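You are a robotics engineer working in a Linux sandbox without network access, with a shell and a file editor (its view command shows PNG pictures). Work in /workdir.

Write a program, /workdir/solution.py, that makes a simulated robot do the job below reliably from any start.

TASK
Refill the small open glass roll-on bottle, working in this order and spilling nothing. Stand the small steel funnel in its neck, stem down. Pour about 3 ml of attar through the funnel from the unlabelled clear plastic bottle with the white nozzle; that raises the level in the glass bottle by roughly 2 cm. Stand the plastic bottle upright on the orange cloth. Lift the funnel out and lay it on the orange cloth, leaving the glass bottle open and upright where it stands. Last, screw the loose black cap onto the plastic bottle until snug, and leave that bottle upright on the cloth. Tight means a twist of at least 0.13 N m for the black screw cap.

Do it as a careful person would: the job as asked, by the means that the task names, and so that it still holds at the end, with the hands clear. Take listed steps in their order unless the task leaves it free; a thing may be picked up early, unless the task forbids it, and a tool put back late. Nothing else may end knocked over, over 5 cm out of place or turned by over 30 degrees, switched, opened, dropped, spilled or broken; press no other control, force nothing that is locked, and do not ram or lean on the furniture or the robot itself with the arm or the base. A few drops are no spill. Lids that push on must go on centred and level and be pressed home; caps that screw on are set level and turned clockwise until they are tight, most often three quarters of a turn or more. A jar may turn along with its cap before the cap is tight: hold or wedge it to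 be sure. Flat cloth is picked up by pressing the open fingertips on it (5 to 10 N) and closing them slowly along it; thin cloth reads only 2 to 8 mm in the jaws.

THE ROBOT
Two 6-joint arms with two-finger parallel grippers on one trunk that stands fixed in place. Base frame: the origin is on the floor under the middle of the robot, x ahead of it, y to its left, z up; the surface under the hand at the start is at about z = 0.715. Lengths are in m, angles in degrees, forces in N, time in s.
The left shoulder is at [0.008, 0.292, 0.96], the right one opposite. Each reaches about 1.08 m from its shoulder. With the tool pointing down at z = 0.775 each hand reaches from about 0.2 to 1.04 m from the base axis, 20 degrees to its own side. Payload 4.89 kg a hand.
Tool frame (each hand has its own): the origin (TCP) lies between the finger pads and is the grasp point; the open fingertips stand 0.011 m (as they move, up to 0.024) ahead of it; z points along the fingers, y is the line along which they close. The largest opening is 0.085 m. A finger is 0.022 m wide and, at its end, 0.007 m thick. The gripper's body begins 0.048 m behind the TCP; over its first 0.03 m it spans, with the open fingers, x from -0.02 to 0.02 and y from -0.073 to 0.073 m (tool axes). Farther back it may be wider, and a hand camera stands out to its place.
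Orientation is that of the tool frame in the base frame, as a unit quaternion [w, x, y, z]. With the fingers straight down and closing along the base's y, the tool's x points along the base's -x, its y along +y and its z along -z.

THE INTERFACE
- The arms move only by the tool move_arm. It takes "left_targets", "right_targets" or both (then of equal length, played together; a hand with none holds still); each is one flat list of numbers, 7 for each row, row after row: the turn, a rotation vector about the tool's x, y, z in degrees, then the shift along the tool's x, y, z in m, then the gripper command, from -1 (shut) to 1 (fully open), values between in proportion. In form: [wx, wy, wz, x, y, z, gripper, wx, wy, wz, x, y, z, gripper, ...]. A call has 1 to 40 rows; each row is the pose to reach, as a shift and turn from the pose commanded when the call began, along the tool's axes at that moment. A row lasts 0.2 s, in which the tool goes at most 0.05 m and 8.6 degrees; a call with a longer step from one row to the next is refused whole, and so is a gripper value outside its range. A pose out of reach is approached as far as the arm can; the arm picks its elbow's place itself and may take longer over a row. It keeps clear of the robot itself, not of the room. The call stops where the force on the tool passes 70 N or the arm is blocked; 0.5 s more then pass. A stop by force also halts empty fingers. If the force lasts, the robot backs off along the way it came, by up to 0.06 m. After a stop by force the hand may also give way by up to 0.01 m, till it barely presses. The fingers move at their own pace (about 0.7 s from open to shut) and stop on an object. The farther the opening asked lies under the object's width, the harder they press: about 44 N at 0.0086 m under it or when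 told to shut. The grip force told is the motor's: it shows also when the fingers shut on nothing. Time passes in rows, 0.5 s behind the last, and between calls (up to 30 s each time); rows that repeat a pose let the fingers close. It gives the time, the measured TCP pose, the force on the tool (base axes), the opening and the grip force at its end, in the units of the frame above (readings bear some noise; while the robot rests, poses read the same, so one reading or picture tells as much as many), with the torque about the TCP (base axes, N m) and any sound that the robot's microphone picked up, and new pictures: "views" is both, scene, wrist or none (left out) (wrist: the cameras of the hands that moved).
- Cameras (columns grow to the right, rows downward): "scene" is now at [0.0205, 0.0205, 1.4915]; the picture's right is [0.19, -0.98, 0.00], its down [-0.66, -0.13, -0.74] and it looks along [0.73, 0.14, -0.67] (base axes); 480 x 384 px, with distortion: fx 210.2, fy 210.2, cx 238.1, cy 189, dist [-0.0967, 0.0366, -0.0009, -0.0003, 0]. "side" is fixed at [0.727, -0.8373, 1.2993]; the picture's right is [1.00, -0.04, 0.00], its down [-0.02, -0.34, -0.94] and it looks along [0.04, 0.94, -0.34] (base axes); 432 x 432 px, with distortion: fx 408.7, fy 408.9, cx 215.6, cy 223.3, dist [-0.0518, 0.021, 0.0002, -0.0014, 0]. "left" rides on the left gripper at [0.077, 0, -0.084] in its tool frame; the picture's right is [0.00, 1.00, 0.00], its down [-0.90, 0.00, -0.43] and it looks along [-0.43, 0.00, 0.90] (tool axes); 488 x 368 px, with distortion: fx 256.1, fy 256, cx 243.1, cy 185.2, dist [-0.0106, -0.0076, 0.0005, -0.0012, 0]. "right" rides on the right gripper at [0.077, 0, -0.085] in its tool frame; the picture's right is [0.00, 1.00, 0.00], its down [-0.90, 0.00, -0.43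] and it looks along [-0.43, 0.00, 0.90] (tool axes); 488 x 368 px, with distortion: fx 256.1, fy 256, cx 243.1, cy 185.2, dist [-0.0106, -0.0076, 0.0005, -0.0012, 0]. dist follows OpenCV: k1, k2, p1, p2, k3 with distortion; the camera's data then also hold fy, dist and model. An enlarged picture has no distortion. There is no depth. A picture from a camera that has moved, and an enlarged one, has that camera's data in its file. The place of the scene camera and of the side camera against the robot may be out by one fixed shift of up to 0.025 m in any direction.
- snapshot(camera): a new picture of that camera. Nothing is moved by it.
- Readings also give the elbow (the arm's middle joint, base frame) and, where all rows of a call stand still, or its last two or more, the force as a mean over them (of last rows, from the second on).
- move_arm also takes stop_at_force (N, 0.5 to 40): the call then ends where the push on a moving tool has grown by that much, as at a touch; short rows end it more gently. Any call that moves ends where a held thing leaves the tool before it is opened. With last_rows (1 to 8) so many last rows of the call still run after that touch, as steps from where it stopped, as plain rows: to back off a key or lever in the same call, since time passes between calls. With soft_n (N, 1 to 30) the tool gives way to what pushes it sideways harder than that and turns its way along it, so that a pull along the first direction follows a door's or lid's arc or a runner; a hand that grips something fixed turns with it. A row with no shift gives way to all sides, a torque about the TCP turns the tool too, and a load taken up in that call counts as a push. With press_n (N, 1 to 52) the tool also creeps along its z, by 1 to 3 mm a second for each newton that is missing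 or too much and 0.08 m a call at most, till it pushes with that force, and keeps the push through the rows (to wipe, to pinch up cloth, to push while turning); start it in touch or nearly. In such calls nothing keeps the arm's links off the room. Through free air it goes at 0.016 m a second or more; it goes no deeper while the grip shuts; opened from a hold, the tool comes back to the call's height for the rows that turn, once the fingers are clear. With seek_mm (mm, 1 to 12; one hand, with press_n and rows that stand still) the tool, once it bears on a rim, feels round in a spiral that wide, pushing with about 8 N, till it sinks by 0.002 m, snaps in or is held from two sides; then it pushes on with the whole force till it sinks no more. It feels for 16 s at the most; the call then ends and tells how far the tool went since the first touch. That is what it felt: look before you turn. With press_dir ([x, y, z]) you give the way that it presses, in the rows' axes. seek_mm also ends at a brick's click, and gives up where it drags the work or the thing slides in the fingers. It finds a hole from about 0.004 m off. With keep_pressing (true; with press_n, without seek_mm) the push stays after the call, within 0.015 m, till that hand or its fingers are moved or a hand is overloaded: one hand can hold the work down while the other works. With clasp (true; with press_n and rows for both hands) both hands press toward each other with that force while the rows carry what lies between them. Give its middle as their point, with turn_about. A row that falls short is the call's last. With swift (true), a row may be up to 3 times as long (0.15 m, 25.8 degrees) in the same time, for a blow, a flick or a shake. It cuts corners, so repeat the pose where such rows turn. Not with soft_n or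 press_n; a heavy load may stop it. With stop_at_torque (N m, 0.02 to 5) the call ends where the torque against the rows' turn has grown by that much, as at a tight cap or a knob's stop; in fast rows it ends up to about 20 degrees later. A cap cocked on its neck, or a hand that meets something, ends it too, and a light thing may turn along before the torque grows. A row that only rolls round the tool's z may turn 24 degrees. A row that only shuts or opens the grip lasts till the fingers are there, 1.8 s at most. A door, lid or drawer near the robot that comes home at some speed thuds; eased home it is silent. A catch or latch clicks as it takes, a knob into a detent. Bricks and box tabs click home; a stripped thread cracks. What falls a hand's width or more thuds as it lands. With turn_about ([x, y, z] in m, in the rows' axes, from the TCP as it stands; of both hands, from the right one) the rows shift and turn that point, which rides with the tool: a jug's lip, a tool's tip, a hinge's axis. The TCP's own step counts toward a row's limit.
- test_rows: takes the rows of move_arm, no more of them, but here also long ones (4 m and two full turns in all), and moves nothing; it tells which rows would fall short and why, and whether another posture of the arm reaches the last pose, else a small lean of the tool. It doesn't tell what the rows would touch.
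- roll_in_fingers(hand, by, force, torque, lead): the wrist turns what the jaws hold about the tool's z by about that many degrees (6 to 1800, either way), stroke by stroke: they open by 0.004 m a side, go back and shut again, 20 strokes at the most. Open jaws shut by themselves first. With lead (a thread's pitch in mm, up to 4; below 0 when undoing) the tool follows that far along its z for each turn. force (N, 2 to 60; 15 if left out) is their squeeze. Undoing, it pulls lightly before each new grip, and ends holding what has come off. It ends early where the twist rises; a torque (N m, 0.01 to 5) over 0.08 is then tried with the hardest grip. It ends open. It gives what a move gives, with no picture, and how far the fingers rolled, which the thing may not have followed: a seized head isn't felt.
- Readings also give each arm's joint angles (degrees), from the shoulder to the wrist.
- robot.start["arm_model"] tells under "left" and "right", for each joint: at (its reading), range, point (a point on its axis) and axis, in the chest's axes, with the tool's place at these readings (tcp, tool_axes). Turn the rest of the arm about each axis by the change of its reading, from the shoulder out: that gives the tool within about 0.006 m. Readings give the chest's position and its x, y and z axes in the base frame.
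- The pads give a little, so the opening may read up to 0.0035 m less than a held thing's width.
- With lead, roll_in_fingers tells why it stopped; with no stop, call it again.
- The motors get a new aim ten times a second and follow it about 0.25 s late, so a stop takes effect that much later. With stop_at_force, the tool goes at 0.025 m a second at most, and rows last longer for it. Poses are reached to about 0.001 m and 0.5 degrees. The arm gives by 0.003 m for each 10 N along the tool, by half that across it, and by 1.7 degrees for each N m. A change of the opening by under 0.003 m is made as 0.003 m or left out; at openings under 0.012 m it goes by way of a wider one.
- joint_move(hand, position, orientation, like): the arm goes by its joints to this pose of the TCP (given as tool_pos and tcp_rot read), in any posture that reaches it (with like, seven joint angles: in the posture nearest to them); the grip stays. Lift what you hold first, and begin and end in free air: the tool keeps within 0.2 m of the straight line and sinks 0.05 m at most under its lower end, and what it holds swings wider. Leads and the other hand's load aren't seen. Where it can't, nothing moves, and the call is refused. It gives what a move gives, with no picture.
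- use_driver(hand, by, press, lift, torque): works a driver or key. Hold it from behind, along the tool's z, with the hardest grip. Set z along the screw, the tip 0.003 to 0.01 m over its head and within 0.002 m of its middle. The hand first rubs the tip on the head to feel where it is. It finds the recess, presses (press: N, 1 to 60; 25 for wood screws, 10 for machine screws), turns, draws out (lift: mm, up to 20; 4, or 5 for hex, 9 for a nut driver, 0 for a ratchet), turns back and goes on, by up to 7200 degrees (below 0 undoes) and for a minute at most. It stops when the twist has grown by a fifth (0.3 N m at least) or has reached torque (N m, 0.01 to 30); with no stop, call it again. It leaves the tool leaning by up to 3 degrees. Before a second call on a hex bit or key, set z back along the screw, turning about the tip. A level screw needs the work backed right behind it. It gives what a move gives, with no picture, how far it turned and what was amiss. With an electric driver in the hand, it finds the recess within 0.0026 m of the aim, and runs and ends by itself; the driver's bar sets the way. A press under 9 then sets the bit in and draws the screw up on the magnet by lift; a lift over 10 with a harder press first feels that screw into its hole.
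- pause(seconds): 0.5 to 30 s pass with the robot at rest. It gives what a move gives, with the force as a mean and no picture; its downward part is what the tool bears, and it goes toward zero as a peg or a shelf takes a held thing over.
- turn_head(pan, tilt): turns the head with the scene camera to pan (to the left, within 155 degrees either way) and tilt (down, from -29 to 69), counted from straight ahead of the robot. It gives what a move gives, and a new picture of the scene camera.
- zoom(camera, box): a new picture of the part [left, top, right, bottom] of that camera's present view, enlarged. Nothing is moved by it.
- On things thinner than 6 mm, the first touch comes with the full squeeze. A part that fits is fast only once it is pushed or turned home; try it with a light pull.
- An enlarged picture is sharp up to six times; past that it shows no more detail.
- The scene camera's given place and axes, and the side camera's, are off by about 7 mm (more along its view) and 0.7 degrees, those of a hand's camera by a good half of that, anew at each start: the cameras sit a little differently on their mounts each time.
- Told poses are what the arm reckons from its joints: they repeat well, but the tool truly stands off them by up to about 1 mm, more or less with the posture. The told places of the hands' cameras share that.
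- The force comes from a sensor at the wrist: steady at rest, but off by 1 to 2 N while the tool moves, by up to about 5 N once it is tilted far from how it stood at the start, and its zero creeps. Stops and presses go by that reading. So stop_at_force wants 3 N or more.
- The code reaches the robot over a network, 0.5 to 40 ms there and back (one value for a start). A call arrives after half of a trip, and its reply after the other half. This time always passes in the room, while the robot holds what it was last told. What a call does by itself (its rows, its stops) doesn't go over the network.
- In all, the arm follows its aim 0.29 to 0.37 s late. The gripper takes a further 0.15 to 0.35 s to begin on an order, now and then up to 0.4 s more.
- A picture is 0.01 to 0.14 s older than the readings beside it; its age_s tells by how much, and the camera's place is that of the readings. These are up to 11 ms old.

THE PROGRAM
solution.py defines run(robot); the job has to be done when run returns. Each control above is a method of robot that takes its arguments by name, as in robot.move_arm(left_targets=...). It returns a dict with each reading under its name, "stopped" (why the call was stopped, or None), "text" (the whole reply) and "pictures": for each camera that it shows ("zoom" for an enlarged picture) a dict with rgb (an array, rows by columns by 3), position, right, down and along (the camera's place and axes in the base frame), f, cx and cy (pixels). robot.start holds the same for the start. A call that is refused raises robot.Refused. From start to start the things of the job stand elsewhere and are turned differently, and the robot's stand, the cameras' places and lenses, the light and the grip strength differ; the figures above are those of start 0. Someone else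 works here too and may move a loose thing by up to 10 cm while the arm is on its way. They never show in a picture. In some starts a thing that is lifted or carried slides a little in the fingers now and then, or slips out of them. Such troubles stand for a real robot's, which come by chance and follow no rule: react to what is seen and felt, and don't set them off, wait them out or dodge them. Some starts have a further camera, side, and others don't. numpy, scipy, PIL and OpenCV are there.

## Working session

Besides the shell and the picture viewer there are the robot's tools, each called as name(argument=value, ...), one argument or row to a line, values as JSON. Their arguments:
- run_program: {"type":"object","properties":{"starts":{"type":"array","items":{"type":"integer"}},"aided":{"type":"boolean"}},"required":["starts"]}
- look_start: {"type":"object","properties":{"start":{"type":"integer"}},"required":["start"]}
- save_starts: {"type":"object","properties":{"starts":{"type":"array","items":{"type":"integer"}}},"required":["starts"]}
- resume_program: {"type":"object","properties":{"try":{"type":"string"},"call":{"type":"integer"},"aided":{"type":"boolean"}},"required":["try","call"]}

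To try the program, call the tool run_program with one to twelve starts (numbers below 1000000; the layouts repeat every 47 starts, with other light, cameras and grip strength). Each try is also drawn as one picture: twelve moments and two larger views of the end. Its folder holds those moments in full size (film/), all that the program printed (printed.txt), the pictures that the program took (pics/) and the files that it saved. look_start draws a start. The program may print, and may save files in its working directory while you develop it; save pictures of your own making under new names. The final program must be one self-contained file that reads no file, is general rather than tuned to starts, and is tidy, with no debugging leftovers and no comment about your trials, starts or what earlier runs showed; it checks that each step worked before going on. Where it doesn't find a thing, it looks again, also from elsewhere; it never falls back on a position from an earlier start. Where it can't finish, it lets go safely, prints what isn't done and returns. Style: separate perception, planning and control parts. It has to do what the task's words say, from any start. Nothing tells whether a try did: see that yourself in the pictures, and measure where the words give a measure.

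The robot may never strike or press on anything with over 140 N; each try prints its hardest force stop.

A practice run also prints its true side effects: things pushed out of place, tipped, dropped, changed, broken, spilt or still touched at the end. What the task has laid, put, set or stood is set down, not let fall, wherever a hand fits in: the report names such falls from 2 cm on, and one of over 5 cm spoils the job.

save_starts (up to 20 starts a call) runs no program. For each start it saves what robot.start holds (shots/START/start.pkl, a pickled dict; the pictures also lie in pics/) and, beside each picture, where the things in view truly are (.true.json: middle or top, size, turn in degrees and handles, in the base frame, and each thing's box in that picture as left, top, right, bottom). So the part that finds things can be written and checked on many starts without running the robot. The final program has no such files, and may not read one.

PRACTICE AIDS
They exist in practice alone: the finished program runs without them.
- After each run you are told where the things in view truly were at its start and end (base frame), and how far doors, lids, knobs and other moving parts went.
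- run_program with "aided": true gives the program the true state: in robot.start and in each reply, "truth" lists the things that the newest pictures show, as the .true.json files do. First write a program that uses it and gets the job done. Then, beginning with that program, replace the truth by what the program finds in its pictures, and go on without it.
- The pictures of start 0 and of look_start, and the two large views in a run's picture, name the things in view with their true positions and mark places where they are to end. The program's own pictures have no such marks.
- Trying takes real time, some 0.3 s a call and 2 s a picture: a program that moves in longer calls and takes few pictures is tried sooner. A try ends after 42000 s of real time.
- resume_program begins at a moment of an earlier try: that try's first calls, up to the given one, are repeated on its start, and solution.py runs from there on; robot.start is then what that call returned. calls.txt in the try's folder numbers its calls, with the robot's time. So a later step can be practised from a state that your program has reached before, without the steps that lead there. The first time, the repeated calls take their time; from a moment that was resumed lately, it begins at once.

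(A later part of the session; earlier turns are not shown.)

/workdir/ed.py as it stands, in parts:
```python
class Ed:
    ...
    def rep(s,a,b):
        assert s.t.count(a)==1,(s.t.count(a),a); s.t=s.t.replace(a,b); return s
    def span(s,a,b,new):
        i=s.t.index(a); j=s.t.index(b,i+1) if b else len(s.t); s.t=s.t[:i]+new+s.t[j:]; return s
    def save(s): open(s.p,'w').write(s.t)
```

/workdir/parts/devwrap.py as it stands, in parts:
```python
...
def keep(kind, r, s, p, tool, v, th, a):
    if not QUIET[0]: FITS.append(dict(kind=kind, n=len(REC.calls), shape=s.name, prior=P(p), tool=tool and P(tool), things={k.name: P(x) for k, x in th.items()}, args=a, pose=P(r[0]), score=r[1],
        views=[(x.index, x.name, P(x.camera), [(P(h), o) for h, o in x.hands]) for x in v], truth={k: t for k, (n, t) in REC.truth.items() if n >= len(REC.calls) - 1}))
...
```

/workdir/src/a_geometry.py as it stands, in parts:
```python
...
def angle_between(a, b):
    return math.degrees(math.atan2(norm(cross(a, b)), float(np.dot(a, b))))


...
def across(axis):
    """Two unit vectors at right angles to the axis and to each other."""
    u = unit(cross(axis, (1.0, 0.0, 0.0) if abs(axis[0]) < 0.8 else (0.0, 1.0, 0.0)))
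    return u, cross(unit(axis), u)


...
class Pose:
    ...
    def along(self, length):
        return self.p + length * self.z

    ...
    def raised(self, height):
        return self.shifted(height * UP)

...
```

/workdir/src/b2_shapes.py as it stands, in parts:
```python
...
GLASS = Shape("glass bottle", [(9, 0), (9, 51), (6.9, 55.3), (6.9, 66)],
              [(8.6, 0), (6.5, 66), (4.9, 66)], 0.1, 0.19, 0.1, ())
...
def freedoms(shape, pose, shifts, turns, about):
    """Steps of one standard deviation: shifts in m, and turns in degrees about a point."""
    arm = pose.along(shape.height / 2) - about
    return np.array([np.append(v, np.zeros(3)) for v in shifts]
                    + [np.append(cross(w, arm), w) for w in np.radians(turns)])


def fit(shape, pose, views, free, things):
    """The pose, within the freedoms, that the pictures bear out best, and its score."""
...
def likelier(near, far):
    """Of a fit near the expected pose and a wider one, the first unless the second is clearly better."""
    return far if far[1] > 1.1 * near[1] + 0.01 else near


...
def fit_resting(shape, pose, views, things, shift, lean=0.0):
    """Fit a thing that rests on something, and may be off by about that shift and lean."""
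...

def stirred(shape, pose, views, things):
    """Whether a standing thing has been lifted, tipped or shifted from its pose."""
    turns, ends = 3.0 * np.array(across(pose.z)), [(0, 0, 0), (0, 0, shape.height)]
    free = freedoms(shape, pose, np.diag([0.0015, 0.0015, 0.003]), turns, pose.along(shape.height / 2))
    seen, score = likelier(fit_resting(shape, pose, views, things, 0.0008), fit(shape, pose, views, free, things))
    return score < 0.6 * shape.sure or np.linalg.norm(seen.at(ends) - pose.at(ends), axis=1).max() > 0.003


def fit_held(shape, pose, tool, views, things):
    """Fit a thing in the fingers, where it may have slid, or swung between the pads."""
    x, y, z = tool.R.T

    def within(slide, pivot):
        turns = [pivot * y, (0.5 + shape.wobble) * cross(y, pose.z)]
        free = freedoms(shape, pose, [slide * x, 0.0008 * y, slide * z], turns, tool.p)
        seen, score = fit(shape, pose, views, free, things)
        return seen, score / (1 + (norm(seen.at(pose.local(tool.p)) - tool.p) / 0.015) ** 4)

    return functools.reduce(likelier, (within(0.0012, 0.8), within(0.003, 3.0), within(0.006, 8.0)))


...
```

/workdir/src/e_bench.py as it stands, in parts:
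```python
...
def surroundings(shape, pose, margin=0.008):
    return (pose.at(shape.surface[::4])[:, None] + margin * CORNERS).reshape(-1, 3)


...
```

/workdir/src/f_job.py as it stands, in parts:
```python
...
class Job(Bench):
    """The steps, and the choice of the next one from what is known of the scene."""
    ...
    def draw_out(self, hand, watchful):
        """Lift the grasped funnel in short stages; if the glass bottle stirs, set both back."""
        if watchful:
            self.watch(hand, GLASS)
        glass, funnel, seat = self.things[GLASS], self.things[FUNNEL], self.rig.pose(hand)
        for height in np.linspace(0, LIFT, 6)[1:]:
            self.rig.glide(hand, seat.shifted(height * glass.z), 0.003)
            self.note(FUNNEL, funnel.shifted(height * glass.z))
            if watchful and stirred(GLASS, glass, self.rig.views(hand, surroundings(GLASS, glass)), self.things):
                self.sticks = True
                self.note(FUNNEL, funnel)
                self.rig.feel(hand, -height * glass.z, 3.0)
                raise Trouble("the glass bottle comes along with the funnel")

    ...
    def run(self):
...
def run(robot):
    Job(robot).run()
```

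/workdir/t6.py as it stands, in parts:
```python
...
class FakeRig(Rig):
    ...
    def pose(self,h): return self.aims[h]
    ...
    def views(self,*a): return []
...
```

```bash
cd /workdir && cat src/c2_planner.py
```

```text
# ======================================================================================
# Planning: grasps, places, lookouts and routes
# ======================================================================================

# How a thing is held: its width, the opening asked, how far out on the pads its axis lies,
# and the heights, pitches and rolls to choose from, the best first.
Grip = namedtuple("Grip", "shape width squeeze depth heights pitches rolls")
FUNNEL_GRIP = Grip(FUNNEL, 0.040, 0.034, 0.011, (0.039,), (45, 35, 55, 25, 68), (0, 180))
UNSEATING_GRIP = FUNNEL_GRIP._replace(rolls=(0,))
GLASS_GRIP = Grip(GLASS, 0.018, 0.012, 0.01, (0.04, 0.032), (75, 65, 82, 55), (180, 0))
POURING_GRIP = Grip(PLASTIC, 0.045, 0.038, 0.007, (0.046, 0.058), (80, 72, 88), (180,))
STEADYING_GRIP = Grip(PLASTIC, 0.045, 0.037, 0.013, (0.058,), (88, 80), (180,))
SHIFTING_GRIP = Grip(PLASTIC, 0.045, 0.038, 0.007, (0.058,), (45, 30, 60, 80, 100), (0, 180))
CAP_GRIP = Grip(CAP, 0.026, 0.017, 0.012, (0.019, 0.025), (15, 25, 5, 35, 45), (0, 180))
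CAP_SHIFTING_GRIP = CAP_GRIP._replace(pitches=(25, 15, 45, 5, 35, 55, 65))
PLAY = 0.022
SPINS = range(0, 360, 15)
HOPELESS = -1000
LEAST_CLEARANCE, TRAVEL_CLEARANCE = 0.004, 0.018

# A move to a pose, the pose from which the open hand comes or to which it leaves, and the merit in mm of clearance.
Move = namedtuple("Move", "merit limb pose away")
Pour = namedtuple("Pour", "merit azimuth way postures")
Capping = namedtuple("Capping", "merit holder swing")


def best(options):
    return max((option for option in options if option), key=lambda option: option.merit, default=None)


def park_pose(hand, flipped):
    if flipped:
        return Pose([0.7, 0.36 * side_of(hand), 1.14], tool_axes(-15 * side_of(hand), 80, 180))
    return Pose([0.56, 0.36 * side_of(hand), 1.18], tool_axes(0, 10))


def looking(limb, eye, target, roll):
    """The tool's pose that has the camera at the eye and the target in the picture, clear of the fingers."""
    ray = unit(target - eye)
    right = unit(cross(UP, ray))
    R = turn(ray, roll) @ turn(right, -15) @ np.column_stack([right, cross(ray, right), ray])
    return Pose(eye, R) * limb.seat.inv()


def pouring_pose(in_hand, mouth, azimuth, way, tilt):
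    """The tool's pose as the bottle is rolled over, one way or the other, with its nozzle coming over the mouth."""
    ahead = in_hand.R[2]
    upright = turn(UP, azimuth - azimuth_of(ahead))
    R = turn(heading(azimuth), way * tilt) @ upright
    back, above = np.interp(tilt, (0, 75), (0.075, 0)), np.interp(tilt, (0, 75, 90, 105), (0.055, 0.045, 0.021, 0.014))
    tip = mouth + above * UP + (back + 0.002) * way * heading(azimuth + 90)
    return Pose(tip - PLASTIC.height * R[:, 2], R) * in_hand.inv()


class Planner:
    """Plans in a scene: the cloth's flat top, the things that rest there, and points on small things lying about."""

    def __init__(self, middle, half, things, litter):
        self.middle, self.half, self.things, self.litter = middle, half, things, litter
        self.obstacles = np.vstack([litter] + [pose.at(shape.surface) for shape, pose in things.items()])

    def supposing(self, things):
        return Planner(self.middle, self.half, things, self.litter)

    def headroom(self, points):
        """Height over the cloth, with a margin for taller things on the table far to either side."""
        beyond = (np.abs(points[:, 1] - self.middle[1]) > self.half[1] + 0.24) & (points[:, 0] > self.middle[0] - 0.1)
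        return points[:, 2] - self.middle[2] - 0.1 * beyond

    def clearance(self, postures, rivals=(), enough=-1.0, floor=0.0):
        """The least gap to the things, the other arm and a floor over the cloth; it gives up once under enough."""
        gap = 0.1
        for posture in postures:
            low = min(self.headroom(posture.hull).min(), (self.headroom(posture.centres) - posture.radii).min()) - floor
            gap = min(gap, 3 * low, posture.distance(self.obstacles), *(posture.gap_to(rival) for rival in rivals))
            if gap < enough:
                break
        return gap

    def merit(self, postures, rivals=()):
        if not postures or not all(posture.easy() for posture in postures):
            return None
        gap = self.clearance(postures, rivals, LEAST_CLEARANCE)
        if gap < LEAST_CLEARANCE:
            return None
        return 1000 * min(gap, 0.016) - max(posture.strain() for posture in postures)

    def move(self, limb, pose, bonus=0.0, rivals=()):
        """How the open hand best comes to a pose, or leaves it."""
        postures = limb.through([pose, pose.raised(0.025)])
        there = self.merit(postures, rivals)
        options = []
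        for rise in (0.5, 1.5, 0.0) if there is not None else ():
            away = pose.shifted(0.07 * unit(rise * UP - pose.z))
            merit = self.merit(limb.through(pose.line_to(away, 0.025)), rivals)
            if merit is not None:
                options.append(Move(min(merit, there) + bonus, limb, pose, away))
                if merit >= there:
                    break
        return best(options)

    def grasps(self, grip, limbs, rivals=()):
        """All grasps of a thing, the best first, each with a label for its kind."""
        thing, around = self.things[grip.shape], self.supposing(without(self.things, grip.shape))
        options = []
        for limb, flipped, height, pitch, roll in itertools.product(limbs, (False, True), *grip[4:]):
            bonus = -(grip.pitches.index(pitch) + grip.heights.index(height) + 2 * grip.rolls.index(roll)
                      + 3 * (flipped != limb.flipped) + 3 * flipped)
            for azimuth in SPINS:
                R = tool_axes(azimuth, pitch, roll)
                move = around.move(limb.opened(grip.width + PLAY)._replace(flipped=flipped),
                                   thing * Pose(height * UP - grip.depth * R[:, 2], R), bonus, rivals)
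                if move:
                    options.append(((limb.hand, flipped, height, pitch, roll), move))
        return sorted(options, key=lambda option: -option[1].merit)

    def grasp(self, grip, limbs, sequel):
        """The best grasp, with an eye on what sequel(planner, limb, in_hand) plans for the thing once it is held."""
        after, chosen, tried = self.supposing(without(self.things, grip.shape)), None, set()
        for kind, move in self.grasps(grip, limbs):
            if chosen and move.merit + 16 <= chosen.merit:
                break
            if kind not in tried:
                tried.add(kind)
                plan = sequel(after, move.limb, move.pose.inv() * self.things[grip.shape])
                chosen = best([chosen, plan and move._replace(merit=move.merit + plan.merit)])
        return chosen

    def spots(self, count, toward):
        """Places well inside the cloth with room round them, the best first, each with a bonus."""
        grid = plane_grid(self.middle, np.array(self.half) - (0.064, 0.08), 0.01).reshape(-1, 3)
        room = cdist(grid[:, :2], self.obstacles[:, :2]).min(1, initial=0.2)
        bonus = 150 * (np.minimum(room, 0.07) - 0.07) - 40 * np.linalg.norm(grid - toward, axis=1)
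        spots = []
        for k in np.argsort(-bonus):
            if room[k] > 0.036 and len(spots) < count and all(norm(grid[k] - spot) > 0.035 for spot, _ in spots):
                spots.append((grid[k], bonus[k]))
        return spots

    def setting(self, limb, in_hand, target, bonus=0.0):
        """The best way to bring a held thing to the target, turned any way about its own axis."""
        return best(self.move(limb, target * Pose(np.zeros(3), turn(UP, azimuth)) * in_hand.inv(), bonus)
                    for azimuth in SPINS)

    def seating(self, limb, in_hand):
        glass = self.things[GLASS]
        return self.setting(limb, in_hand, Pose(glass.along(FUNNEL_SEAT), glass.R))

    def unseating(self, limbs):
        return self.grasp(UNSEATING_GRIP, limbs, lambda after, limb, in_hand: best(after.layings(limb, in_hand, 4)))

    def firm_unseating(self, limbs):
        """A grasp of the seated funnel, and one with which the other hand holds the glass bottle down."""
        for _, move in self.grasps(UNSEATING_GRIP, limbs)[:30]:
            rivals = move.limb.through([move.pose, move.away])
            holders = self.grasps(GLASS_GRIP, [limb for limb in limbs if limb.hand != move.limb.hand], rivals)
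            if holders:
                return move, holders[0][1]
        return None

    def standings(self, limb, in_hand):
        """Ways to stand a held thing on the cloth, the best first."""
        moves = [self.setting(limb, in_hand, Pose(spot), bonus) for spot, bonus in self.spots(16, self.middle - (0.2, 0, 0))]
        return sorted(filter(None, moves), key=lambda move: -move.merit)

    def placing(self, moves, shape, in_hand, plans):
        """Of the ways to put a held thing down, the one that leaves the best chances to the plans that follow."""
        options = []
        for move in moves[:10]:
            after = self.supposing({**self.things, shape: move.pose * in_hand})
            sequels = [plan(after) for plan in plans]
            options.append(move._replace(merit=move.merit + sum(plan.merit if plan else HOPELESS for plan in sequels)))
            if best(options).merit > 22 + 10 * len(plans) - 2 * len(options):
                break
        return best(options)

    def layings(self, limb, in_hand, count):
        """Ways to lay the held funnel on its side, or nearly so, with the fingers beside it; the best first."""
        level = turn(UP, 90 - azimuth_of(in_hand.R[1]))
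        moves = [best(self.move(limb, FUNNEL.rested(leaning(azimuth, way * tilt) @ level, spot) * in_hand.inv(),
                                bonus + 0.3 * (tilt - 68))
                      for azimuth in range(0, 360, 20) for way in (1, -1) for tilt in (68, 60, 52))
                 for spot, bonus in self.spots(count, self.middle)]
        return sorted(filter(None, moves), key=lambda move: -move.merit)

    def pours(self, limb, in_hand):
        """Ways to pour into the funnel, the best first; the bottle had best lie on its own arm's side."""
        mouth, options = self.things[FUNNEL].along(FUNNEL.height), []
        for azimuth, way in itertools.product(range(-90, 91, 10), (1, -1)):
            postures = limb.opened(POURING_GRIP.width).through(
                pouring_pose(in_hand, mouth, azimuth, way, tilt) for tilt in (0, 25, 50, 75, 90, 105, 120, 135))
            merit = self.merit(postures)
            if merit is not None:
                options.append(Pour(merit + 2 * (way * side_of(limb.hand) - 1), azimuth, way, postures))
        return sorted(options, key=lambda option: -option.merit)

    def capping(self, limb, in_hand, holders):
        """A grasp that holds the bottle, and the widest clockwise swing of the cap's hand that stays clear of it."""
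        bottle = self.things[PLASTIC]
        free = self.supposing(without(self.things, PLASTIC))
        poses = [bottle * Pose(CAP_SEAT * UP, turn(UP, -azimuth)) * in_hand.inv() for azimuth in SPINS]
        postures = [limb.through([pose, pose.raised(0.035)]) for pose in poses]
        postures = [pair if free.merit(pair) is not None else None for pair in postures]
        options = []
        for holder in holders:
            rival = [holder.limb.opened(STEADYING_GRIP.width).at(holder.pose)]
            merits = [free.merit(pair, rival) for pair in postures]
            for first, count in itertools.product(range(len(poses)), (3, 4, 5, 6, 7)):
                run = [(first + k) % len(poses) for k in range(count)]
                if all(merits[k] is not None for k in run) and np.ptp([postures[k][0].q[5] for k in run]) < 200:
                    merit = min(holder.merit, *(merits[k] for k in run)) + 1.5 * (count - 7)
                    options.append(Capping(merit, holder, [poses[k] for k in run]))
        return best(options)

    def holders(self, limb):
        return [move for _, move in self.supposing(without(self.things, CAP)).grasps(STEADYING_GRIP, [limb])[:10]]

    def cap_grasp(self, limbs):
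        holders = {other(limb.hand): self.holders(limb) for limb in limbs}
        return self.grasp(CAP_GRIP, limbs, lambda planner, limb, in_hand: planner.capping(limb, in_hand, holders[limb.hand]))

    def cap_access(self, limbs):
        """A grasp of the cap for screwing it on or, as a poor second, for moving it to a better place."""
        return self.cap_grasp(limbs) or best(move._replace(merit=move.merit - 20)
                                             for _, move in self.grasps(CAP_SHIFTING_GRIP, limbs))

    def lookout(self, limb, points, rivals, things, elevations, apart_from=None):
        """A pose that is clear of the other hand's postures, with a view of the points past the first two of them."""
        target, options = points.mean(0), []
        for azimuth, elevation, distance, roll in itertools.product(
                range(-120, 121, 15), elevations, (0.2, 0.25, 0.32), (0, 180, 90, -90)):
            eye = target - distance * heading(azimuth, -elevation)
            posture = limb.at(looking(limb, eye, target, roll))
            if posture and posture.easy():
                apart = 90 if apart_from is None else abs(wrap(azimuth - apart_from))
                merit = (-posture.strain() - 30 * distance - 2 * elevations.index(elevation)
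                         - 0.003 * (apart - 90) ** 2 - 2 * (abs(roll) == 90))
                options.append((merit, eye, posture))
        chosen = None
        for merit, eye, posture in sorted(options, key=lambda option: -option[0]):
            if chosen and merit <= chosen.merit:
                break
            if self.clearance([posture], rivals, 0.02) >= 0.02:
                hands = [(p.pose, p.limb.opening) for p in [posture, *rivals[:2]]]
                hidden = out_of_sight(points, eye, hands, things).mean()
                backed = out_of_sight(eye + 1.6 * (points - eye), eye, (), things).mean()
                chosen = best([chosen, Move(merit - 30 * hidden - 12 * backed, limb, posture.pose, None)])
        return chosen

    def ramps(self, posture, rivals, floor):
        """Straight ways up, or up and back, from a posture into open air, each with a cost."""
        least = min(0.003, self.clearance([posture], rivals) - 0.0015)
        back = unit(flat(posture.limb.arm.base - posture.pose.p))
        ways = [(0.0, [posture])] * bool(self.clearance([posture], rivals, floor=floor) >= TRAVEL_CLEARANCE)
        for slant in (0.0, 0.7, 2.5):
            postures, tightest = [posture], 0.01
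            for count in range(1, 25):
                step = posture.limb.at(posture.pose.shifted(0.01 * count * unit(UP + slant * back)))
                if not step or np.abs(step.q - postures[-1].q).max() > 30:
                    break
                postures, tightest = postures + [step], min(tightest, self.clearance([step], rivals))
                if tightest < least:
                    break
                if count % 3 == 0 and self.clearance([step], rivals, floor=floor) >= TRAVEL_CLEARANCE:
                    ways.append((0.01 * count + 0.04 * slant + 40 * (0.01 - tightest), postures))
        return ways

    def route(self, start, goal, rivals, floor=0.0):
        """Poses from a posture to a goal: those out into open air and across above the floor, and those in again."""
        end = start.limb.at(goal)
        if end is None or self.clearance([end], rivals) < 0.001:
            return None
        pairs = itertools.product(self.ramps(start, rivals, floor), self.ramps(end, rivals, floor))
        for (_, rise), (_, fall) in sorted(pairs, key=lambda pair: pair[0][0] + pair[1][0])[:150]:
            middle = sweep(rise[-1], fall[-1])
            if self.clearance(middle, rivals, TRAVEL_CLEARANCE, floor) >= TRAVEL_CLEARANCE:
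                return [[posture.pose for posture in part] for part in (rise[2::2] + middle, fall[:-1:2][::-1])]
        return None


def sweep(start, end):
    """Postures from one to another as the joints turn evenly, easing in and out."""
    def between(parts):
        return [Posture(start.limb, start.q + part * (end.q - start.q)) for part in parts]

    rough = [posture.pose for posture in between(np.linspace(0, 1, 9))]
    pace = max(max(norm(a.p - b.p) / 0.03, a.angle_to(b) / 6.5) for a, b in zip(rough, rough[1:]))
    count = math.ceil(8 * pace * math.pi / 2) + 1
    return between((1 - np.cos(np.arange(1, count + 1) * math.pi / count)) / 2)
```

```bash
cd /workdir && cat t11.py; cat build.sh; cat lg.sh; cat parts/devwrap.py; cat ed.py; ls runs | tail -30
```

```text
from fits import *
for run in ('031_start2200','032_start2200','033_start2200'):
    R=Replay(run); s,c=pickle.load(open(f'runs/{run}/rec.pkl','rb')); ST=pickle.load(open(f'runs/{run}/states.pkl','rb')); out=[]
    for k,(n,kw,r) in enumerate(c):
        if n!='zoom': continue
        st=ST[k]; th={BY[a]:Pose(*b) for a,b in st['planner'][2].items()}
        last=[x[2] for x in c[:k] if 'right_tool_pos' in x[2]] or [s]; w,*q=last[-1]['right_tcp_rot']; tool=Pose(last[-1]['right_tool_pos'],Rotation.from_quat([*q,w]).as_matrix())
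        v=View(R.reply(k)['pictures']['zoom'],'right',Pose(*st['fixes']['right']),[(tool,.04)])
        th[FUNNEL]=tool*Pose(*st['holds']['right'][1]); g=th[GLASS]
        if not out and run[:3]=='031': g=G0=refit_resting(GLASS,g,[v],th)[0]
        T=[t for t in r['truth'] if t['name']=='roll-on bottle' and abs(t['centre'][1])<.1][0]
        out.append('%d/%d:%d'%(1000*T['centre'][2]-878+.5,T['tilt'],stirred(GLASS,G0,[v],th)))
    print(run,*out)
#!/bin/bash
# ./build.sh = dev build (logging wrapper); ./build.sh final = the real thing; ./build.sh resume RUN CALL [script.py]
cd /workdir; cat src/*.py > solution.py; [ "$1" = final ] || cat parts/devwrap.py >> solution.py
if [ "$1" = resume ]; then
python - "$2" "$3" >> solution.py <<'P'
import pickle,sys,base64
S=pickle.load(open(f'runs/{sys.argv[1]}/states.pkl','rb'))[int(sys.argv[2])]
print('import base64\nRESUME = pickle.loads(base64.b64decode(%r))'%base64.b64encode(pickle.dumps(S)))
P
[ -n "$4" ] && cat "$4" >> solution.py
fi
python -c "import solution" && wc -l solution.py
#!/bin/bash
# short log: ./lg.sh RUNPREFIX...
for r in $(cd /workdir/runs; for p in "$@"; do ls -d $p*; done); do python - $r <<'P'
import sys,re
L=open(f'/workdir/runs/{sys.argv[1]}/log.txt').read().split('\n'); lev=[]; tw=[]; gr=[]; out=[]; cap=''
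for l in L:
    w=l.split()
    if len(w)<3: out.append(l[:150]) if l.strip() else 0; continue
    if w[2]=='level': lev.append(float(w[3])); continue
    if w[2] in('rest','held'):
        m=re.search(r' (-?\d\.\d\d) ',l); c=re.search(r'chg \((.*)\) (.*)',l)
        big=c and (max(abs(float(v)) for v in c[1].split(','))>3 or float(c[2])>4)
        if float(m[1])<(.17 if 'glass' in l else .22) or big: out.append(l[:120])
        continue
    if w[2] in('foot','closed','lookout','stopped','put','find','STEP','feel','cal','tip'):
        if w[2]=='feel' and w[3]=='False' and float(w[4].split(',')[2][:-1])<900: out.append(l[:60])
        continue
    if w[2]=='twist': tw.append((w[3],w[5])); continue
    if w[2]=='grasp': gr.append(w[3][:3]+':'+''.join(w[-5:]).replace('r180','R').replace('r0','')); continue
    if w[2]=='stock':
        a,b=re.search(r'cap\([^,]*,[^,]*,([^)]*)',l),re.search(r'pla\([^,]*,[^,]*,([^)]*)',l)
        cap='%.1f'%(float(a[1])-float(b[1])) if a and b else ''; continue
    out.append(l[:170])
print('==',sys.argv[1],'L%d'%(int(sys.argv[1].split('start')[1])%47),'rise %.1f'%(lev[-1]-lev[0]) if lev else '','maxstep %.1f'%max([b-a for a,b in zip(lev,lev[1:])]+[0]),'twist',len(tw),*['/'.join(t) for t in tw[-2:]],'cap',cap,'|',*gr)
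for l in out: print('   ',l)
P
done


# ---------------------------------------------------------------- development only
import pickle, time, traceback, sys
TRUE_NAMES = {GLASS: 'roll-on bottle', FUNNEL: 'small steel funnel', PLASTIC: 'plain plastic bottle', CAP: 'black screw cap'}
LOG = []
class Recorder:
    def __init__(self, robot):
        self.robot, self.start, self.Refused, self.calls, self.truth, self.time = robot, robot.start, robot.Refused, [], {}, 0
        self.eat(robot.start)
    def eat(self, r):
        self.time = r.get('time', self.time)
        for t in r.get('truth', []):
            if 'centre' in t and t['name'] in TRUE_NAMES.values() and t['centre'][2] > 0.82 and 0.7 < t['centre'][0] < 1.15 and abs(t['centre'][1]) < 0.3: self.truth[t['name']] = (len(self.calls), t)
    def __getattr__(self, name):
        def call(**kw):
            try: r = getattr(self.robot, name)(**kw)
            except self.robot.Refused as e:
                self.calls.append((name, kw, str(e))); raise
            if r.get('drop'): return r
            self.calls.append((name, kw, {k: ({c: {a: b for a, b in p.items() if a != 'rgb'} for c, p in v.items()} if k == 'pictures' else v) for k, v in r.items()}))
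            self.eat(r)
            extra = [l for l in r.get('text', '').split('\n') if 'sound' in l or 'heard' in l]
            if extra: log('SOUND', extra)
            if r.get('stopped'): log('stopped', r['stopped'][:70])
            return r
        return call
def log(*a):
    LOG.append('%d %.0fs ' % (len(REC.calls), REC.time) + ' '.join(str(x) for x in a))
def mm(v): return '(' + ','.join('%.1f' % (1000 * x) for x in v) + ')'
def err(shape, pose):
    n, t = REC.truth.get(TRUE_NAMES[shape], (0, None))
    if t is None or n < len(REC.calls) - 30: return mm(pose.p) + ' t%.1f' % pose.tilt
    return 'err' + mm(pose.along(0.046 if shape is PLASTIC else shape.height / 2) - t['centre']) + ' t%.1f/%s' % (pose.tilt, t['tilt']) + ('' if n >= len(REC.calls) - 1 else ' old')
def desc(m):
    z = m.pose.z; return '%s%s az%d p%d r%d m%.0f' % (m.limb.hand[0], 'F' if m.limb.flipped else '', azimuth_of(z), angle_between(z, -UP), 180 * (m.pose.R[2, 0] > 0), m.merit)
def hook(owner, name, after=None, before=None):
    f = owner[name] if isinstance(owner, dict) else getattr(owner, name)
    @functools.wraps(f)
    def g(*a, **k):
        if before: before(*a, **k)
        r = f(*a, **k)
        if after: after(r, *a, **k)
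        return r
    if isinstance(owner, dict): owner[name] = g
    else: setattr(owner, name, g)
G = globals(); QUIET = [0]
def quiet(d): QUIET[0] += d
hook(G, 'find', before=lambda *a: quiet(1), after=lambda r, s, *a: (quiet(-1), log(' find', s.name, a[-1], '%.2f' % r[1], r[0] and err(s, r[0]))))
hook(G, 'refit_resting', after=lambda r, s, p, v, *a: len(v) > 4 and r[1] > s.sure or log(' rest', s.name, ''.join(x.name[0] for x in v[:3]), '%.2f' % r[1], err(s, r[0])))
hook(G, 'fit_held', after=lambda r, s, p, t, v, *a: log(' held', s.name, ''.join(x.name[0] for x in v), '%.2f' % r[1], err(s, r[0]), 'chg', mm(t.R.T @ (r[0].p - p.p)), '%.1f' % angle_between(p.z, r[0].z)))
hook(G, 'attar_level', after=lambda r, *a: log(' level %.1f %.3f' % (1000 * r[0], r[1])))
hook(G, 'stirred', after=lambda r, s, p, v, th: (keep('stir', (p, r), s, p, None, v, th, ()), r and log('STIRRED')))
hook(G, 'foot_error', after=lambda r, *a: log('  foot', mm(r)))
hook(Job, 'tip', before=lambda j, h, p, t: t > j.held(h).tilt and log(' tip', t))
hook(Bench, 'restand', before=lambda b, g, *a: log('RESTAND', g.shape.name))
hook(G, 'calibrate', after=lambda r, *a: log('cal', mm(r[1].min(0)), mm(r[1].max(0)), len(r[1]), *[mm(f.p) + str(np.degrees(f.rotvec()).round(2)) for f in r[0].values()]))
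hook(G, 'find_all', after=lambda r, *a: log('stock', *[s.name[:3] + err(s, p) for s, p in r[0].items()], 'litter', len(r[1]) // 2))
hook(Bench, 'grasp', before=lambda b, g, m: log('grasp', g.shape.name, desc(m)), after=lambda r, b, g, m: log(' closed', b.rig.opening(m.limb.hand), b.rig.reading[m.limb.hand + '_grip_force'], b.rig.force(m.limb.hand)))
hook(Bench, 'put', before=lambda b, h, m: log('put', desc(m), mm(m.pose.p)))
hook(Planner, 'lookout', after=lambda r, *a: log('lookout', r and desc(r)))
hook(Rig, 'feel', after=lambda r, g, h, *a: log(' feel', r, mm(g.pose(h).p), g.force(h)))
TW = []
TWN = [0]; LOADED = [None]
def twist_seen(r, j, h, n=1):
    TWN[0] += 1
    if n == 1: return TW.append(r)
    if j.rig.asked[h] < 0.03: LOADED[0] = (r, j.rig.force(other(h)), j.rig.twist(other(h), j.things[PLASTIC])); return
    a, f, t = LOADED[0]
    log('  twist %.2f' % (a - r), 'holder %.2f' % (j.rig.twist(other(h), j.things[PLASTIC]) - t), 'F', (f - j.rig.force(other(h))).round(0), 'z%.1f' % (1000 * j.rig.pose(h).p[2]), '|', ' '.join('%d' % (100 * (t - r)) for t in TW)); TW.clear()
hook(Job, 'twist', after=twist_seen)
MOVES = {}
def moved_things(_, rec, r):
    for t in r.get('truth', []):
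        if t['name'] in TRUE_NAMES.values() and REC is rec and rec.truth.get(t['name'], (0, 0))[1] is t:
            old = MOVES.get(t['name']); MOVES[t['name']] = t; j = JOB[0]
            if old and j and norm(np.array(old['centre']) - t['centre']) > 0.004 and not any(TRUE_NAMES[h.grip.shape] == t['name'] for h in j.holds.values()): log('TRUTH', t['name'], old['centre'], '->', t['centre'], t['tilt'])
INHAND = {}
def slid(_, rec, r):
    j = JOB[0]
    if REC is not rec or not j or 'left_tcp_rot' not in r: return
    for h in HANDS:
        hold = j.holds.get(h); n, t = rec.truth.get(TRUE_NAMES[hold.grip.shape], (0, None)) if hold else (0, None)
        if not hold or j.rig.asked[h] > hold.grip.width: INHAND.pop(h, 0)
        elif t and n == len(rec.calls):
            w, *xyz = r[h + '_tcp_rot']; c = Pose(r[h + '_tool_pos'], Rotation.from_quat([*xyz, w]).as_matrix()).local(t['centre'])
            if h in INHAND and norm(c - INHAND[h]) > 0.003: log('SLID', t['name'], mm(c - INHAND[h]), 'tilt', t['tilt'], 'open', r[h + '_opening'])
            INHAND[h] = c
hook(Recorder, 'eat', after=slid)
REC = None
hook(Recorder, 'eat', after=moved_things)
hook(Job, 'next_step', after=lambda r, j: log('STEP', r and r.__name__, 'cpu %.0f' % time.process_time()))
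FITS = []
def P(p): return (p.p, p.R)
def keep(kind, r, s, p, tool, v, th, a):
    if not QUIET[0]: FITS.append(dict(kind=kind, n=len(REC.calls), shape=s.name, prior=P(p), tool=tool and P(tool), things={k.name: P(x) for k, x in th.items()}, args=a, pose=P(r[0]), score=r[1],
        views=[(x.index, x.name, P(x.camera), [(P(h), o) for h, o in x.hands]) for x in v], truth={k: t for k, (n, t) in REC.truth.items() if n >= len(REC.calls) - 1}))
hook(Rig, 'enlarged', after=lambda r, *a: setattr(r, 'index', len(REC.calls) - 1))
hook(G, 'refit_resting', after=lambda r, s, p, v, th, *a: keep('rest', r, s, p, None, v, th, a))
hook(G, 'fit_held', after=lambda r, s, p, t, v, th, *a: keep('held', r, s, p, t, v, th, a))
hook(G, 'attar_level', after=lambda r, v, g, *a: keep('level', (g, r), GLASS, g, None, [v], {}, a))
STATES = {}; JOB = [None]; RESUME = None; experiment = None
GRIPS = {k: v for k, v in G.items() if isinstance(v, Grip)}
def snapshot():
    j = JOB[0]
    if j is None or j.planner is None: return
    p, r = j.planner, j.rig
    STATES[len(REC.calls)] = dict(planner=(p.middle, p.half, {k.name: P(v) for k, v in p.things.items()}, p.litter), fixes={k: P(v) for k, v in r.fixes.items()}, seats={k: P(v) for k, v in r.seats.items()},
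        aims={k: P(v) for k, v in r.aims.items()}, asked=dict(r.asked), holds={h: ([k for k, g in GRIPS.items() if g is v.grip][0], P(v.in_hand)) for h, v in j.holds.items()},
        flags={k: v for k, v in vars(j).items() if k not in ('rig', 'planner', 'holds') and isinstance(v, (int, float, bool, type(None), np.floating))},
        lenses={c: {**{k: v for k, v in l.items() if k != 'rgb'}, 'shape': l['rgb'].shape} for c, l in r.lenses.items()})
def lenses_back(j, robot):
    if RESUME: robot.start = {**robot.start, 'pictures': {c: {**l, 'rgb': np.zeros(l['shape'], np.uint8)} for c, l in RESUME['lenses'].items()}}
def restore(_, j, robot):
    JOB[0] = j
    if not RESUME: return
    S, r, by = RESUME, j.rig, {s.name: s for s in SHAPES}
    m, h, th, li = S['planner']; j.planner = Planner(m, h, {by[k]: Pose(*v) for k, v in th.items()}, li)
    for k in ('fixes', 'seats', 'aims'): setattr(r, k, {a: Pose(*b) for a, b in S[k].items()})
    r.asked = S['asked']; j.holds = {h: Hold(GRIPS[g], Pose(*p)) for h, (g, p) in S['holds'].items()}; vars(j).update(S['flags'])
    if experiment: j.run = lambda: experiment(j)
hook(Job, '__init__', before=lenses_back, after=restore)
hook(Rig, 'call', before=lambda *a, **k: snapshot())
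_init = Trouble.__init__
Trouble.__init__ = lambda self, *a: (log('TROUBLE', *a), _init(self, *a))[1]
real_run = run
def run(robot):
    global REC
    REC = Recorder(robot)
    try: real_run(REC)
    except Exception: log(traceback.format_exc()[-1500:]); print('CRASH', LOG[-1][-200:])
    snapshot()
    print(len(REC.calls), 'calls', sum(c[0] == 'zoom' for c in REC.calls), 'pics', '%.0fs' % REC.time, 'cpu %.0f' % time.process_time(), sep=' | ')
    if type(robot).__name__ != 'Replay':
        open('log.txt', 'w').write('\n'.join(LOG) + '\n')
        pickle.dump((robot.start, REC.calls), open('rec.pkl', 'wb')); pickle.dump(FITS, open('fits.pkl', 'wb')); pickle.dump(STATES, open('states.pkl', 'wb'))
class Ed:
    def __init__(s,p): s.p='/workdir/src/'+p if '/' not in p else p; s.t=open(s.p).read()
    def rep(s,a,b):
        assert s.t.count(a)==1,(s.t.count(a),a); s.t=s.t.replace(a,b); return s
    def span(s,a,b,new):
        i=s.t.index(a); j=s.t.index(b,i+1) if b else len(s.t); s.t=s.t[:i]+new+s.t[j:]; return s
    def save(s): open(s.p,'w').write(s.t)
027_start14
027_start17
027_start20
027_start22
027_start23
027_start7
028_start1001
028_start20417
028_start333345
028_start480045
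028_start5150
028_start654321
028_start77777
028_start912347
029_start333345
030_start1909
030_start1958
030_start2007
030_start2056
030_start2104
030_start2152
030_start2200
030_start2250
030_start2300
030_start2348
030_start2396
030_start2412
031_start2200
032_start2200
033_start2200
```

```bash
cd /workdir && cat src/a_geometry.py src/b1_views.py
```

```text
"""Refill a roll-on bottle through a funnel, then cap the bottle that was poured from.

The parts are: geometry, perception (pictures to poses), planning (poses to safe paths),
control (paths to robot calls) and the job, which runs and checks the steps in their order.
"""
import contextlib
import functools
import itertools
import math
from collections import namedtuple

import cv2
import numpy as np
from scipy.optimize import least_squares
from scipy.spatial.distance import cdist
from scipy.spatial.transform import Rotation

# ======================================================================================
# Geometry
# ======================================================================================

HANDS = ("left", "right")
UP = np.array([0.0, 0.0, 1.0])


class Trouble(Exception):
    """A step cannot go on as planned."""


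def other(hand):
    return HANDS[hand == "left"]


def side_of(hand):
    return 1.0 if hand == "left" else -1.0


def norm(v):
    return math.sqrt(float(np.dot(v, v)))


def unit(v):
    return np.asarray(v, float) / norm(v)


def cross(a, b):
    return np.array([a[1] * b[2] - a[2] * b[1], a[2] * b[0] - a[0] * b[2], a[0] * b[1] - a[1] * b[0]])


def flat(v):
    return np.array([v[0], v[1], 0.0])


def spin(vector):
    """Rotation matrix of a rotation vector in radians."""
    return cv2.Rodrigues(np.array(vector, float))[0]


def turn(axis, degrees):
    return spin(unit(axis) * math.radians(degrees))


def angle_between(a, b):
    return math.degrees(math.atan2(norm(cross(a, b)), float(np.dot(a, b))))


def swing(a, b):
    """The shortest rotation that takes direction a to direction b."""
    axis = cross(a, b)
    return turn(axis if norm(axis) > 1e-9 else across(a)[0], angle_between(a, b))


def across(axis):
    """Two unit vectors at right angles to the axis and to each other."""
    u = unit(cross(axis, (1.0, 0.0, 0.0) if abs(axis[0]) < 0.8 else (0.0, 1.0, 0.0)))
    return u, cross(unit(axis), u)


def heading(azimuth, elevation=0.0):
    a, e = math.radians(azimuth), math.radians(elevation)
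    return np.array([math.cos(a) * math.cos(e), math.sin(a) * math.cos(e), math.sin(e)])


def azimuth_of(v):
    return math.degrees(math.atan2(v[1], v[0]))


def wrap(degrees):
    return (degrees + 180.0) % 360.0 - 180.0


class Pose:
    """A place p and a rotation matrix R. For a thing, p is its foot and z runs along its axis."""

    def __init__(self, p, R=np.eye(3)):
        self.p, self.R = np.array(p, float), np.array(R, float)

    def __mul__(self, inner):
        return Pose(self.at(inner.p), self.R @ inner.R)

    @property
    def z(self):
        return self.R[:, 2]

    @property
    def tilt(self):
        return angle_between(self.z, UP)

    def inv(self):
        return Pose(-self.R.T @ self.p, self.R.T)

    def at(self, points):
        return np.asarray(points, float) @ self.R.T + self.p

    def local(self, points):
        return (np.asarray(points, float) - self.p) @ self.R

    def along(self, length):
        return self.p + length * self.z

    def shifted(self, v):
        return Pose(self.p + v, self.R)

    def raised(self, height):
        return self.shifted(height * UP)

    def turned(self, R, about):
        return Pose(about + R @ (self.p - about), R @ self.R)

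    def rotvec(self):
        return Rotation.from_matrix(self.R).as_rotvec()

    def angle_to(self, goal):
        return math.degrees(math.acos(min(1.0, max(-1.0, (np.sum(self.R * goal.R) - 1) / 2))))

    def line_to(self, goal, step=0.02, degrees=6.0):
        """Evenly spaced poses from here (left out) to the goal."""
        count = max(1, math.ceil(max(norm(goal.p - self.p) / step, self.angle_to(goal) / degrees)))
        w = (self.inv() * goal).rotvec()
        return [Pose(self.p + t * (goal.p - self.p), self.R @ spin(t * w)) for t in np.arange(1, count + 1) / count]


STILL = Pose(np.zeros(3))


def tool_axes(azimuth, pitch, roll=0.0):
    """Fingers swung up from straight down by pitch; roll 0 has the camera underneath, 180 on top."""
    return turn(UP, azimuth) @ turn((0, 1, 0), -pitch) @ np.diag([-1.0, 1.0, -1.0]) @ turn(UP, roll)


# ======================================================================================
# Perception: pictures, the cloth and the hand cameras' true places
# ======================================================================================

TABLE = 0.715


def told_camera(picture):
    axes = np.column_stack([picture["right"], picture["down"], picture["along"]])
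    return Pose(picture["position"], Rotation.from_matrix(axes).as_matrix())


def blur(image, sigma):
    return cv2.GaussianBlur(image, (0, 0), sigma)


def sample(image, pixels):
    pixels = np.ascontiguousarray(pixels, np.float32)
    return cv2.remap(image, pixels if pixels.ndim == 3 else pixels[None], None, cv2.INTER_LINEAR)


def gradients(image, sigma):
    smooth = blur(image, sigma)
    return cv2.Sobel(smooth, -1, 1, 0, scale=1 / 8), cv2.Sobel(smooth, -1, 0, 1, scale=1 / 8)


class View:
    """An undistorted picture, its camera, and the hands (pose and opening) that may hide things in it."""

    def __init__(self, picture, name, fix=STILL, hands=()):
        self.rgb = picture["rgb"].astype(np.float32)
        self.K = np.array([[picture["f"], 0, picture["cx"]], [0, picture["f"], picture["cy"]], [0, 0, 1.0]])
        self.size = np.array(self.rgb.shape[1::-1])
        self.name, self.hands = name, hands
        self.told = told_camera(picture)
        self.camera = self.told * fix
        red, green, blue = cv2.split(blur(self.rgb, 1.5))
        self.orange = (red > 1.5 * green + 8) & (red > 1.6 * blue + 8)

    def project(self, points):
        v = self.camera.local(points) @ self.K.T
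        return v[..., :2] / np.maximum(v[..., 2:], 1e-3)

    def rays(self, pixels):
        """Directions in the camera's own axes."""
        return np.column_stack([pixels, np.ones(len(pixels))]) @ np.linalg.inv(self.K).T

    def shows(self, points, margin=0.0):
        pixels = self.project(points)
        return np.all((pixels > margin) & (pixels < self.size - 1 - margin), -1)

    def pixel_size(self, point):
        return norm(point - self.camera.p) / self.K[0, 0]

    def cloth(self):
        """The orange of the cloth with its dark pattern filled in."""
        reach = int(0.02 * self.K[0, 0]) | 1
        return cv2.morphologyEx(self.orange.astype(np.uint8), cv2.MORPH_CLOSE, np.ones((reach, reach), np.uint8))

    def pattern(self):
        """The cloth's pattern at even contrast, with the cloth's mask as a second layer."""
        red, mask = self.rgb[..., 0], self.cloth().astype(np.float32)
        detail = blur(red, 0.8) - blur(red * mask, 10) / (blur(mask, 10) + 1e-3)
        return np.dstack([mask * detail / np.sqrt(blur(mask * detail ** 2, 10) + 25), mask])


def hit_plane(camera, rays, height):
    rays = rays @ camera.R.T
    return camera.p + rays * ((height - camera.p[2]) / rays[:, 2:])


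def plane_grid(middle, half, spacing):
    x, y = np.meshgrid(*(np.arange(-h, h, spacing) for h in half), indexing="ij")
    return middle + np.dstack([x, y, 0 * x])


def overhead(views, grid):
    """Pictures from one standpoint, laid flat on the grid: the pattern and the cloth's mask."""
    layers = sum(sample(view.pattern(), view.project(grid)) for view in views)
    return layers[..., 0] / np.maximum(layers[..., 1], 1), np.minimum(layers[..., 1], 1)


def spot_cloth(view):
    """A first guess at the middle of the cloth's top, which lies above its hanging front in the picture."""
    count, labels, stats, _ = cv2.connectedComponentsWithStats(view.cloth())
    if count < 2:
        return None
    rows, columns = np.nonzero(labels == 1 + np.argmax(stats[1:, cv2.CC_STAT_AREA]))
    place = hit_plane(view.camera, view.rays([[np.median(columns), np.quantile(rows, 0.25)]]), TABLE + 0.12)[0]
    return place if len(rows) * view.pixel_size(place) ** 2 > 0.02 and place[0] > 0 else None


def match_spots(first, second, grid):
    """Pairs of places on the grid, however far apart, whose surroundings look alike in two overhead pictures."""
    finder = cv2.SIFT_create(1500)
    (spots_a, looks_a), (spots_b, looks_b) = (
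        finder.detectAndCompute(np.clip(128 + 50 * pattern, 0, 255).astype(np.uint8), (mask > 0.9).astype(np.uint8))
        for pattern, mask in (first, second))
    if min(len(spots_a), len(spots_b)) < 2:
        return np.zeros((0, 2, 3))
    pixels = [(spots_a[m.queryIdx].pt, spots_b[m.trainIdx].pt)
              for m, n in cv2.BFMatcher().knnMatch(looks_a, looks_b, 2) if m.distance < 0.7 * n.distance]
    pixels = np.reshape(pixels, (-1, 2, 2))
    return grid[0, 0] + np.dstack([pixels[..., 1], pixels[..., 0], 0 * pixels[..., 0]]) * (grid[1, 1] - grid[0, 0])


def match_patches(first, second, grid):
    """Pairs of nearby places on the grid where two overhead pictures show exactly the same bit of cloth."""
    (a, mask_a), (b, mask_b) = first, second
    half, reach, pairs = 16, 5, []
    edge = half + reach
    both = cv2.blur(mask_a * mask_b, (2 * half, 2 * half)) > 0.95
    for i, j in itertools.product(range(edge, a.shape[0] - edge, 24), range(edge, a.shape[1] - edge, 24)):
        if not both[i, j]:
            continue
        fit = cv2.matchTemplate(b[i - edge:i + edge + 1, j - edge:j + edge + 1],
                                a[i - half:i + half + 1, j - half:j + half + 1], cv2.TM_CCOEFF_NORMED)
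        u, v = np.unravel_index(fit.argmax(), fit.shape)
        if fit[u, v] > 0.75 and 0 < min(u, v) and max(u, v) < 2 * reach:
            shift = [k - reach + (p - q) / (2 * (p + q - 2 * fit[u, v]) - 1e-9)
                     for k, p, q in ((u, fit[u - 1, v], fit[u + 1, v]), (v, fit[u, v - 1], fit[u, v + 1]))]
            pairs.append([grid[i, j], grid[i, j] + np.append(shift, 0) * (grid[1, 1] - grid[0, 0])])
    return np.reshape(pairs, (-1, 2, 3))


def small_pose(x, shift, angle):
    return Pose(shift * x[:3], spin(angle * x[3:6]))


def calibrate(standpoints, guess):
    """Make all standpoints agree on the cloth's pattern.

    The unknowns are the cloth's height, each hand camera's seat and the arm's small error at each standpoint.
    Corrects the views, and gives the cameras' corrections and points all over the cloth's flat top.
    """
    def fixes(x):
        return {hand: small_pose(v, 0.004, 0.007) for hand, v in zip(HANDS, x[1:13].reshape(2, 6))}

    def cameras(x):
        fix = fixes(x)
        return [views[0].told * fix[views[0].name] * small_pose(v, 0.0005, 0.001)
                for views, v in zip(standpoints, x[13:].reshape(-1, 6))]

    def places(x):
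        """Where both rays of each match meet the cloth, and how far that is from their cameras."""
        poses = cameras(x)
        origins = np.array([pose.p for pose in poses])[seen_from]
        ways = np.einsum("nkij,nkj->nki", np.array([pose.R for pose in poses])[seen_from], rays)
        lengths = (guess[2] + 0.05 * x[0] - origins[..., 2:]) / ways[..., 2:]
        return origins + lengths * ways, lengths.mean(1)

    def gaps(x):
        points, lengths = places(x)
        return (points[:, 0, :2] - points[:, 1, :2]) / lengths

    def misfit(change, x, scale):
        r = gaps(x + change) / scale
        return np.append(r / np.sqrt(1 + (r ** 2).sum(1, keepdims=True)), 0.5 * (x + change))

    x = np.zeros(13 + 6 * len(standpoints))
    for matcher, spacing, scales in ((match_spots, 0.001, (0.025, 0.008, 0.002)), (match_patches, 0.0007, (0.0008,))):
        grid = plane_grid(guess + 0.05 * x[0] * UP, (0.2, 0.28), spacing)
        flats, poses = [overhead(views, grid) for views in standpoints], cameras(x)
        seen_from, rays = [], []
        for both in itertools.combinations(range(len(standpoints)), 2):
            pairs = matcher(flats[both[0]], flats[both[1]], grid)
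            for pair in pairs[::1 + len(pairs) // 100]:
                seen_from.append(both)
                rays.append([unit(poses[k].local(point)) for k, point in zip(both, pair)])
        if len(rays) < 60:
            raise Trouble("the cloth's pattern could not be matched between the pictures")
        seen_from, rays = np.array(seen_from), np.array(rays)
        if matcher is match_spots:
            x = max((np.append(level, x[1:]) for level in np.arange(-2.0, 2.1, 0.1)),
                    key=lambda x: np.exp(-(gaps(x) ** 2).sum(1) / 0.04 ** 2).sum())
        for scale in scales:
            x = x + least_squares(misfit, np.zeros_like(x), args=(x, scale), max_nfev=12).x
        for views, camera in zip(standpoints, cameras(x)):
            for view in views:
                view.camera = camera
    agreed = np.linalg.norm(gaps(x), axis=1) < 0.002
    if agreed.sum() < 200:
        raise Trouble("the pictures do not agree on the cloth's place")
    return fixes(x), places(x)[0][agreed, 0]
```

```bash
cd /workdir && cp -r src bak/030 && python - <<'P'
from ed import Ed
e=Ed('b2_shapes.py')
e.span('def stirred(','def fit_held(','''def stirred(shape, pose, lift, views, things):
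    """Whether a standing thing has been tipped, or drawn up by as much as the lift."""
    def near(start):
        turns, middle = 3.0 * np.array(across(start.z)), start.along(shape.height / 2)
        return fit(shape, start, views, freedoms(shape, start, np.diag([0.0015, 0.0015, 0.003]), turns, middle), things)

    loose = max((near(pose.raised(height)) for height in np.arange(0, lift, 0.006)), key=lambda found: found[1])
    seen, score = likelier(fit_resting(shape, pose, views, things, 0.0008), loose)
    return score < 0.6 * shape.sure or seen.p[2] > pose.p[2] + 0.003 or angle_between(seen.z, pose.z) > 3


''').save()
Ed('f_job.py').rep("stirred(GLASS, glass, self.rig.views(hand, surroundings(GLASS, glass)), self.things)","stirred(GLASS, glass, height, self.rig.views(hand, surroundings(GLASS, glass)), self.things)").save()
Ed('/workdir/parts/devwrap.py').rep("lambda r, s, p, v, th: (keep('stir'","lambda r, s, p, h, v, th: (keep('stir'").save()
Ed('/workdir/t11.py').rep("stirred(GLASS,G0,[v],th)","stirred(GLASS,G0,0.025,[v],th)").save()
P
./build.sh && OMP_NUM_THREADS=1 OPENBLAS_NUM_THREADS=1 python t11.py
```

```text
2067 solution.py
031_start2200 0/1:0 1/7:1 1/7:1 1/6:1 1/6:1 1/6:1 1/7:1 1/4:1 0/0:0
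032_start2200 1/6:1 1/6:1 1/6:1 3/5:1 6/5:1 9/4:1 12/4:1 14/3:1 16/3:1 19/3:1 23/2:1
033_start2200 0/0:0 0/0:0 0/0:0 0/0:0 0/0:0 0/0:0 0/0:0 0/0:0
```

```bash
cd /workdir && cat > x3.py <<'P'
def experiment(job):
    job.sticks = True
    Job.run(job)
P
./build.sh resume 030_start2200 192 x3.py
```

```text
2072 solution.py
```

resume_program(
  try="030_start2200",
  call=192,
  aided=true,
)

```text
start 2200: the program ran to its end; ended at 705 s after 216 calls; force stops 0; side effects: none; picture: runs/034_start2200/film.png
truly, at the start (base frame, m): small steel funnel middle [1.01, -0.101, 0.865], turned -95.0 degrees; roll-on bottle middle [0.846, -0.011, 0.878], turned 157.0 degrees; cloth-covered stand middle [0.921, -0.037, 0.78], turned -90.0 degrees; plain plastic bottle middle [0.954, 0.124, 0.89], turned -69.0 degrees; orange cloth top [0.925, -0.045, 0.845], turned -90.0 degrees; tester card middle [0.62, -0.19, 0.715], turned -86.0 degrees; tester card middle [0.63, -0.29, 0.715], turned -95.0 degrees; small glass beaker middle [0.64, -0.43, 0.744], turned -90.0 degrees
truly, at the end (base frame, m): small steel funnel middle [0.98, -0.116, 0.857], turned 122.0 degrees; roll-on bottle middle [0.846, -0.011, 0.878], turned 157.0 degrees; cloth-covered stand middle [0.921, -0.037, 0.78], turned -90.0 degrees; plain plastic bottle middle [0.855, -0.146, 0.891], turned -82.0 degrees; orange cloth top [0.925, -0.045, 0.845], turned -90.0 degrees; black screw cap middle [0.82, 0.33, 0.808], turned -87.0 degrees; black screw cap middle [0.85, 0.42, 0.808], turned -88.0 degrees; black screw cap middle [0.82, 0.51, 0.808], turned -90.0 degrees; attar stock bottle middle [0.82, 0.33, 0.761], turned -87.0 degrees; gold cap middle [0.65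, 0.352, 0.73], turned -90.0 degrees; gold cap middle [0.64, 0.381, 0.73], turned -90.0 degrees; gold cap middle [0.625, 0.36, 0.73], turned -90.0 degrees; gold cap middle [0.61, 0.381, 0.73], turned -90.0 degrees; gold cap middle [0.6, 0.352, 0.73], turned -90.0 degrees; attar stock bottle middle [0.85, 0.42, 0.761], turned -88.0 degrees; steel cap dish middle [0.625, 0.36, 0.723], turned -90.0 degrees
truly, parts that move: syringe plunger slides from 0 (shut) to 58 (open) mm: -0 at the start, -0 to -0 on the way, -0 at the end; atomiser button slides from 0 (shut) to 6 (open) mm: -0 at the start, -0 to -0 on the way, -0 at the end; oil pump slides from 0 (shut) to 13 (open) mm: -0 at the start, -0 to -0 on the way, -0 at the end
216 | calls | 47 | pics | 705s | cpu 38
```

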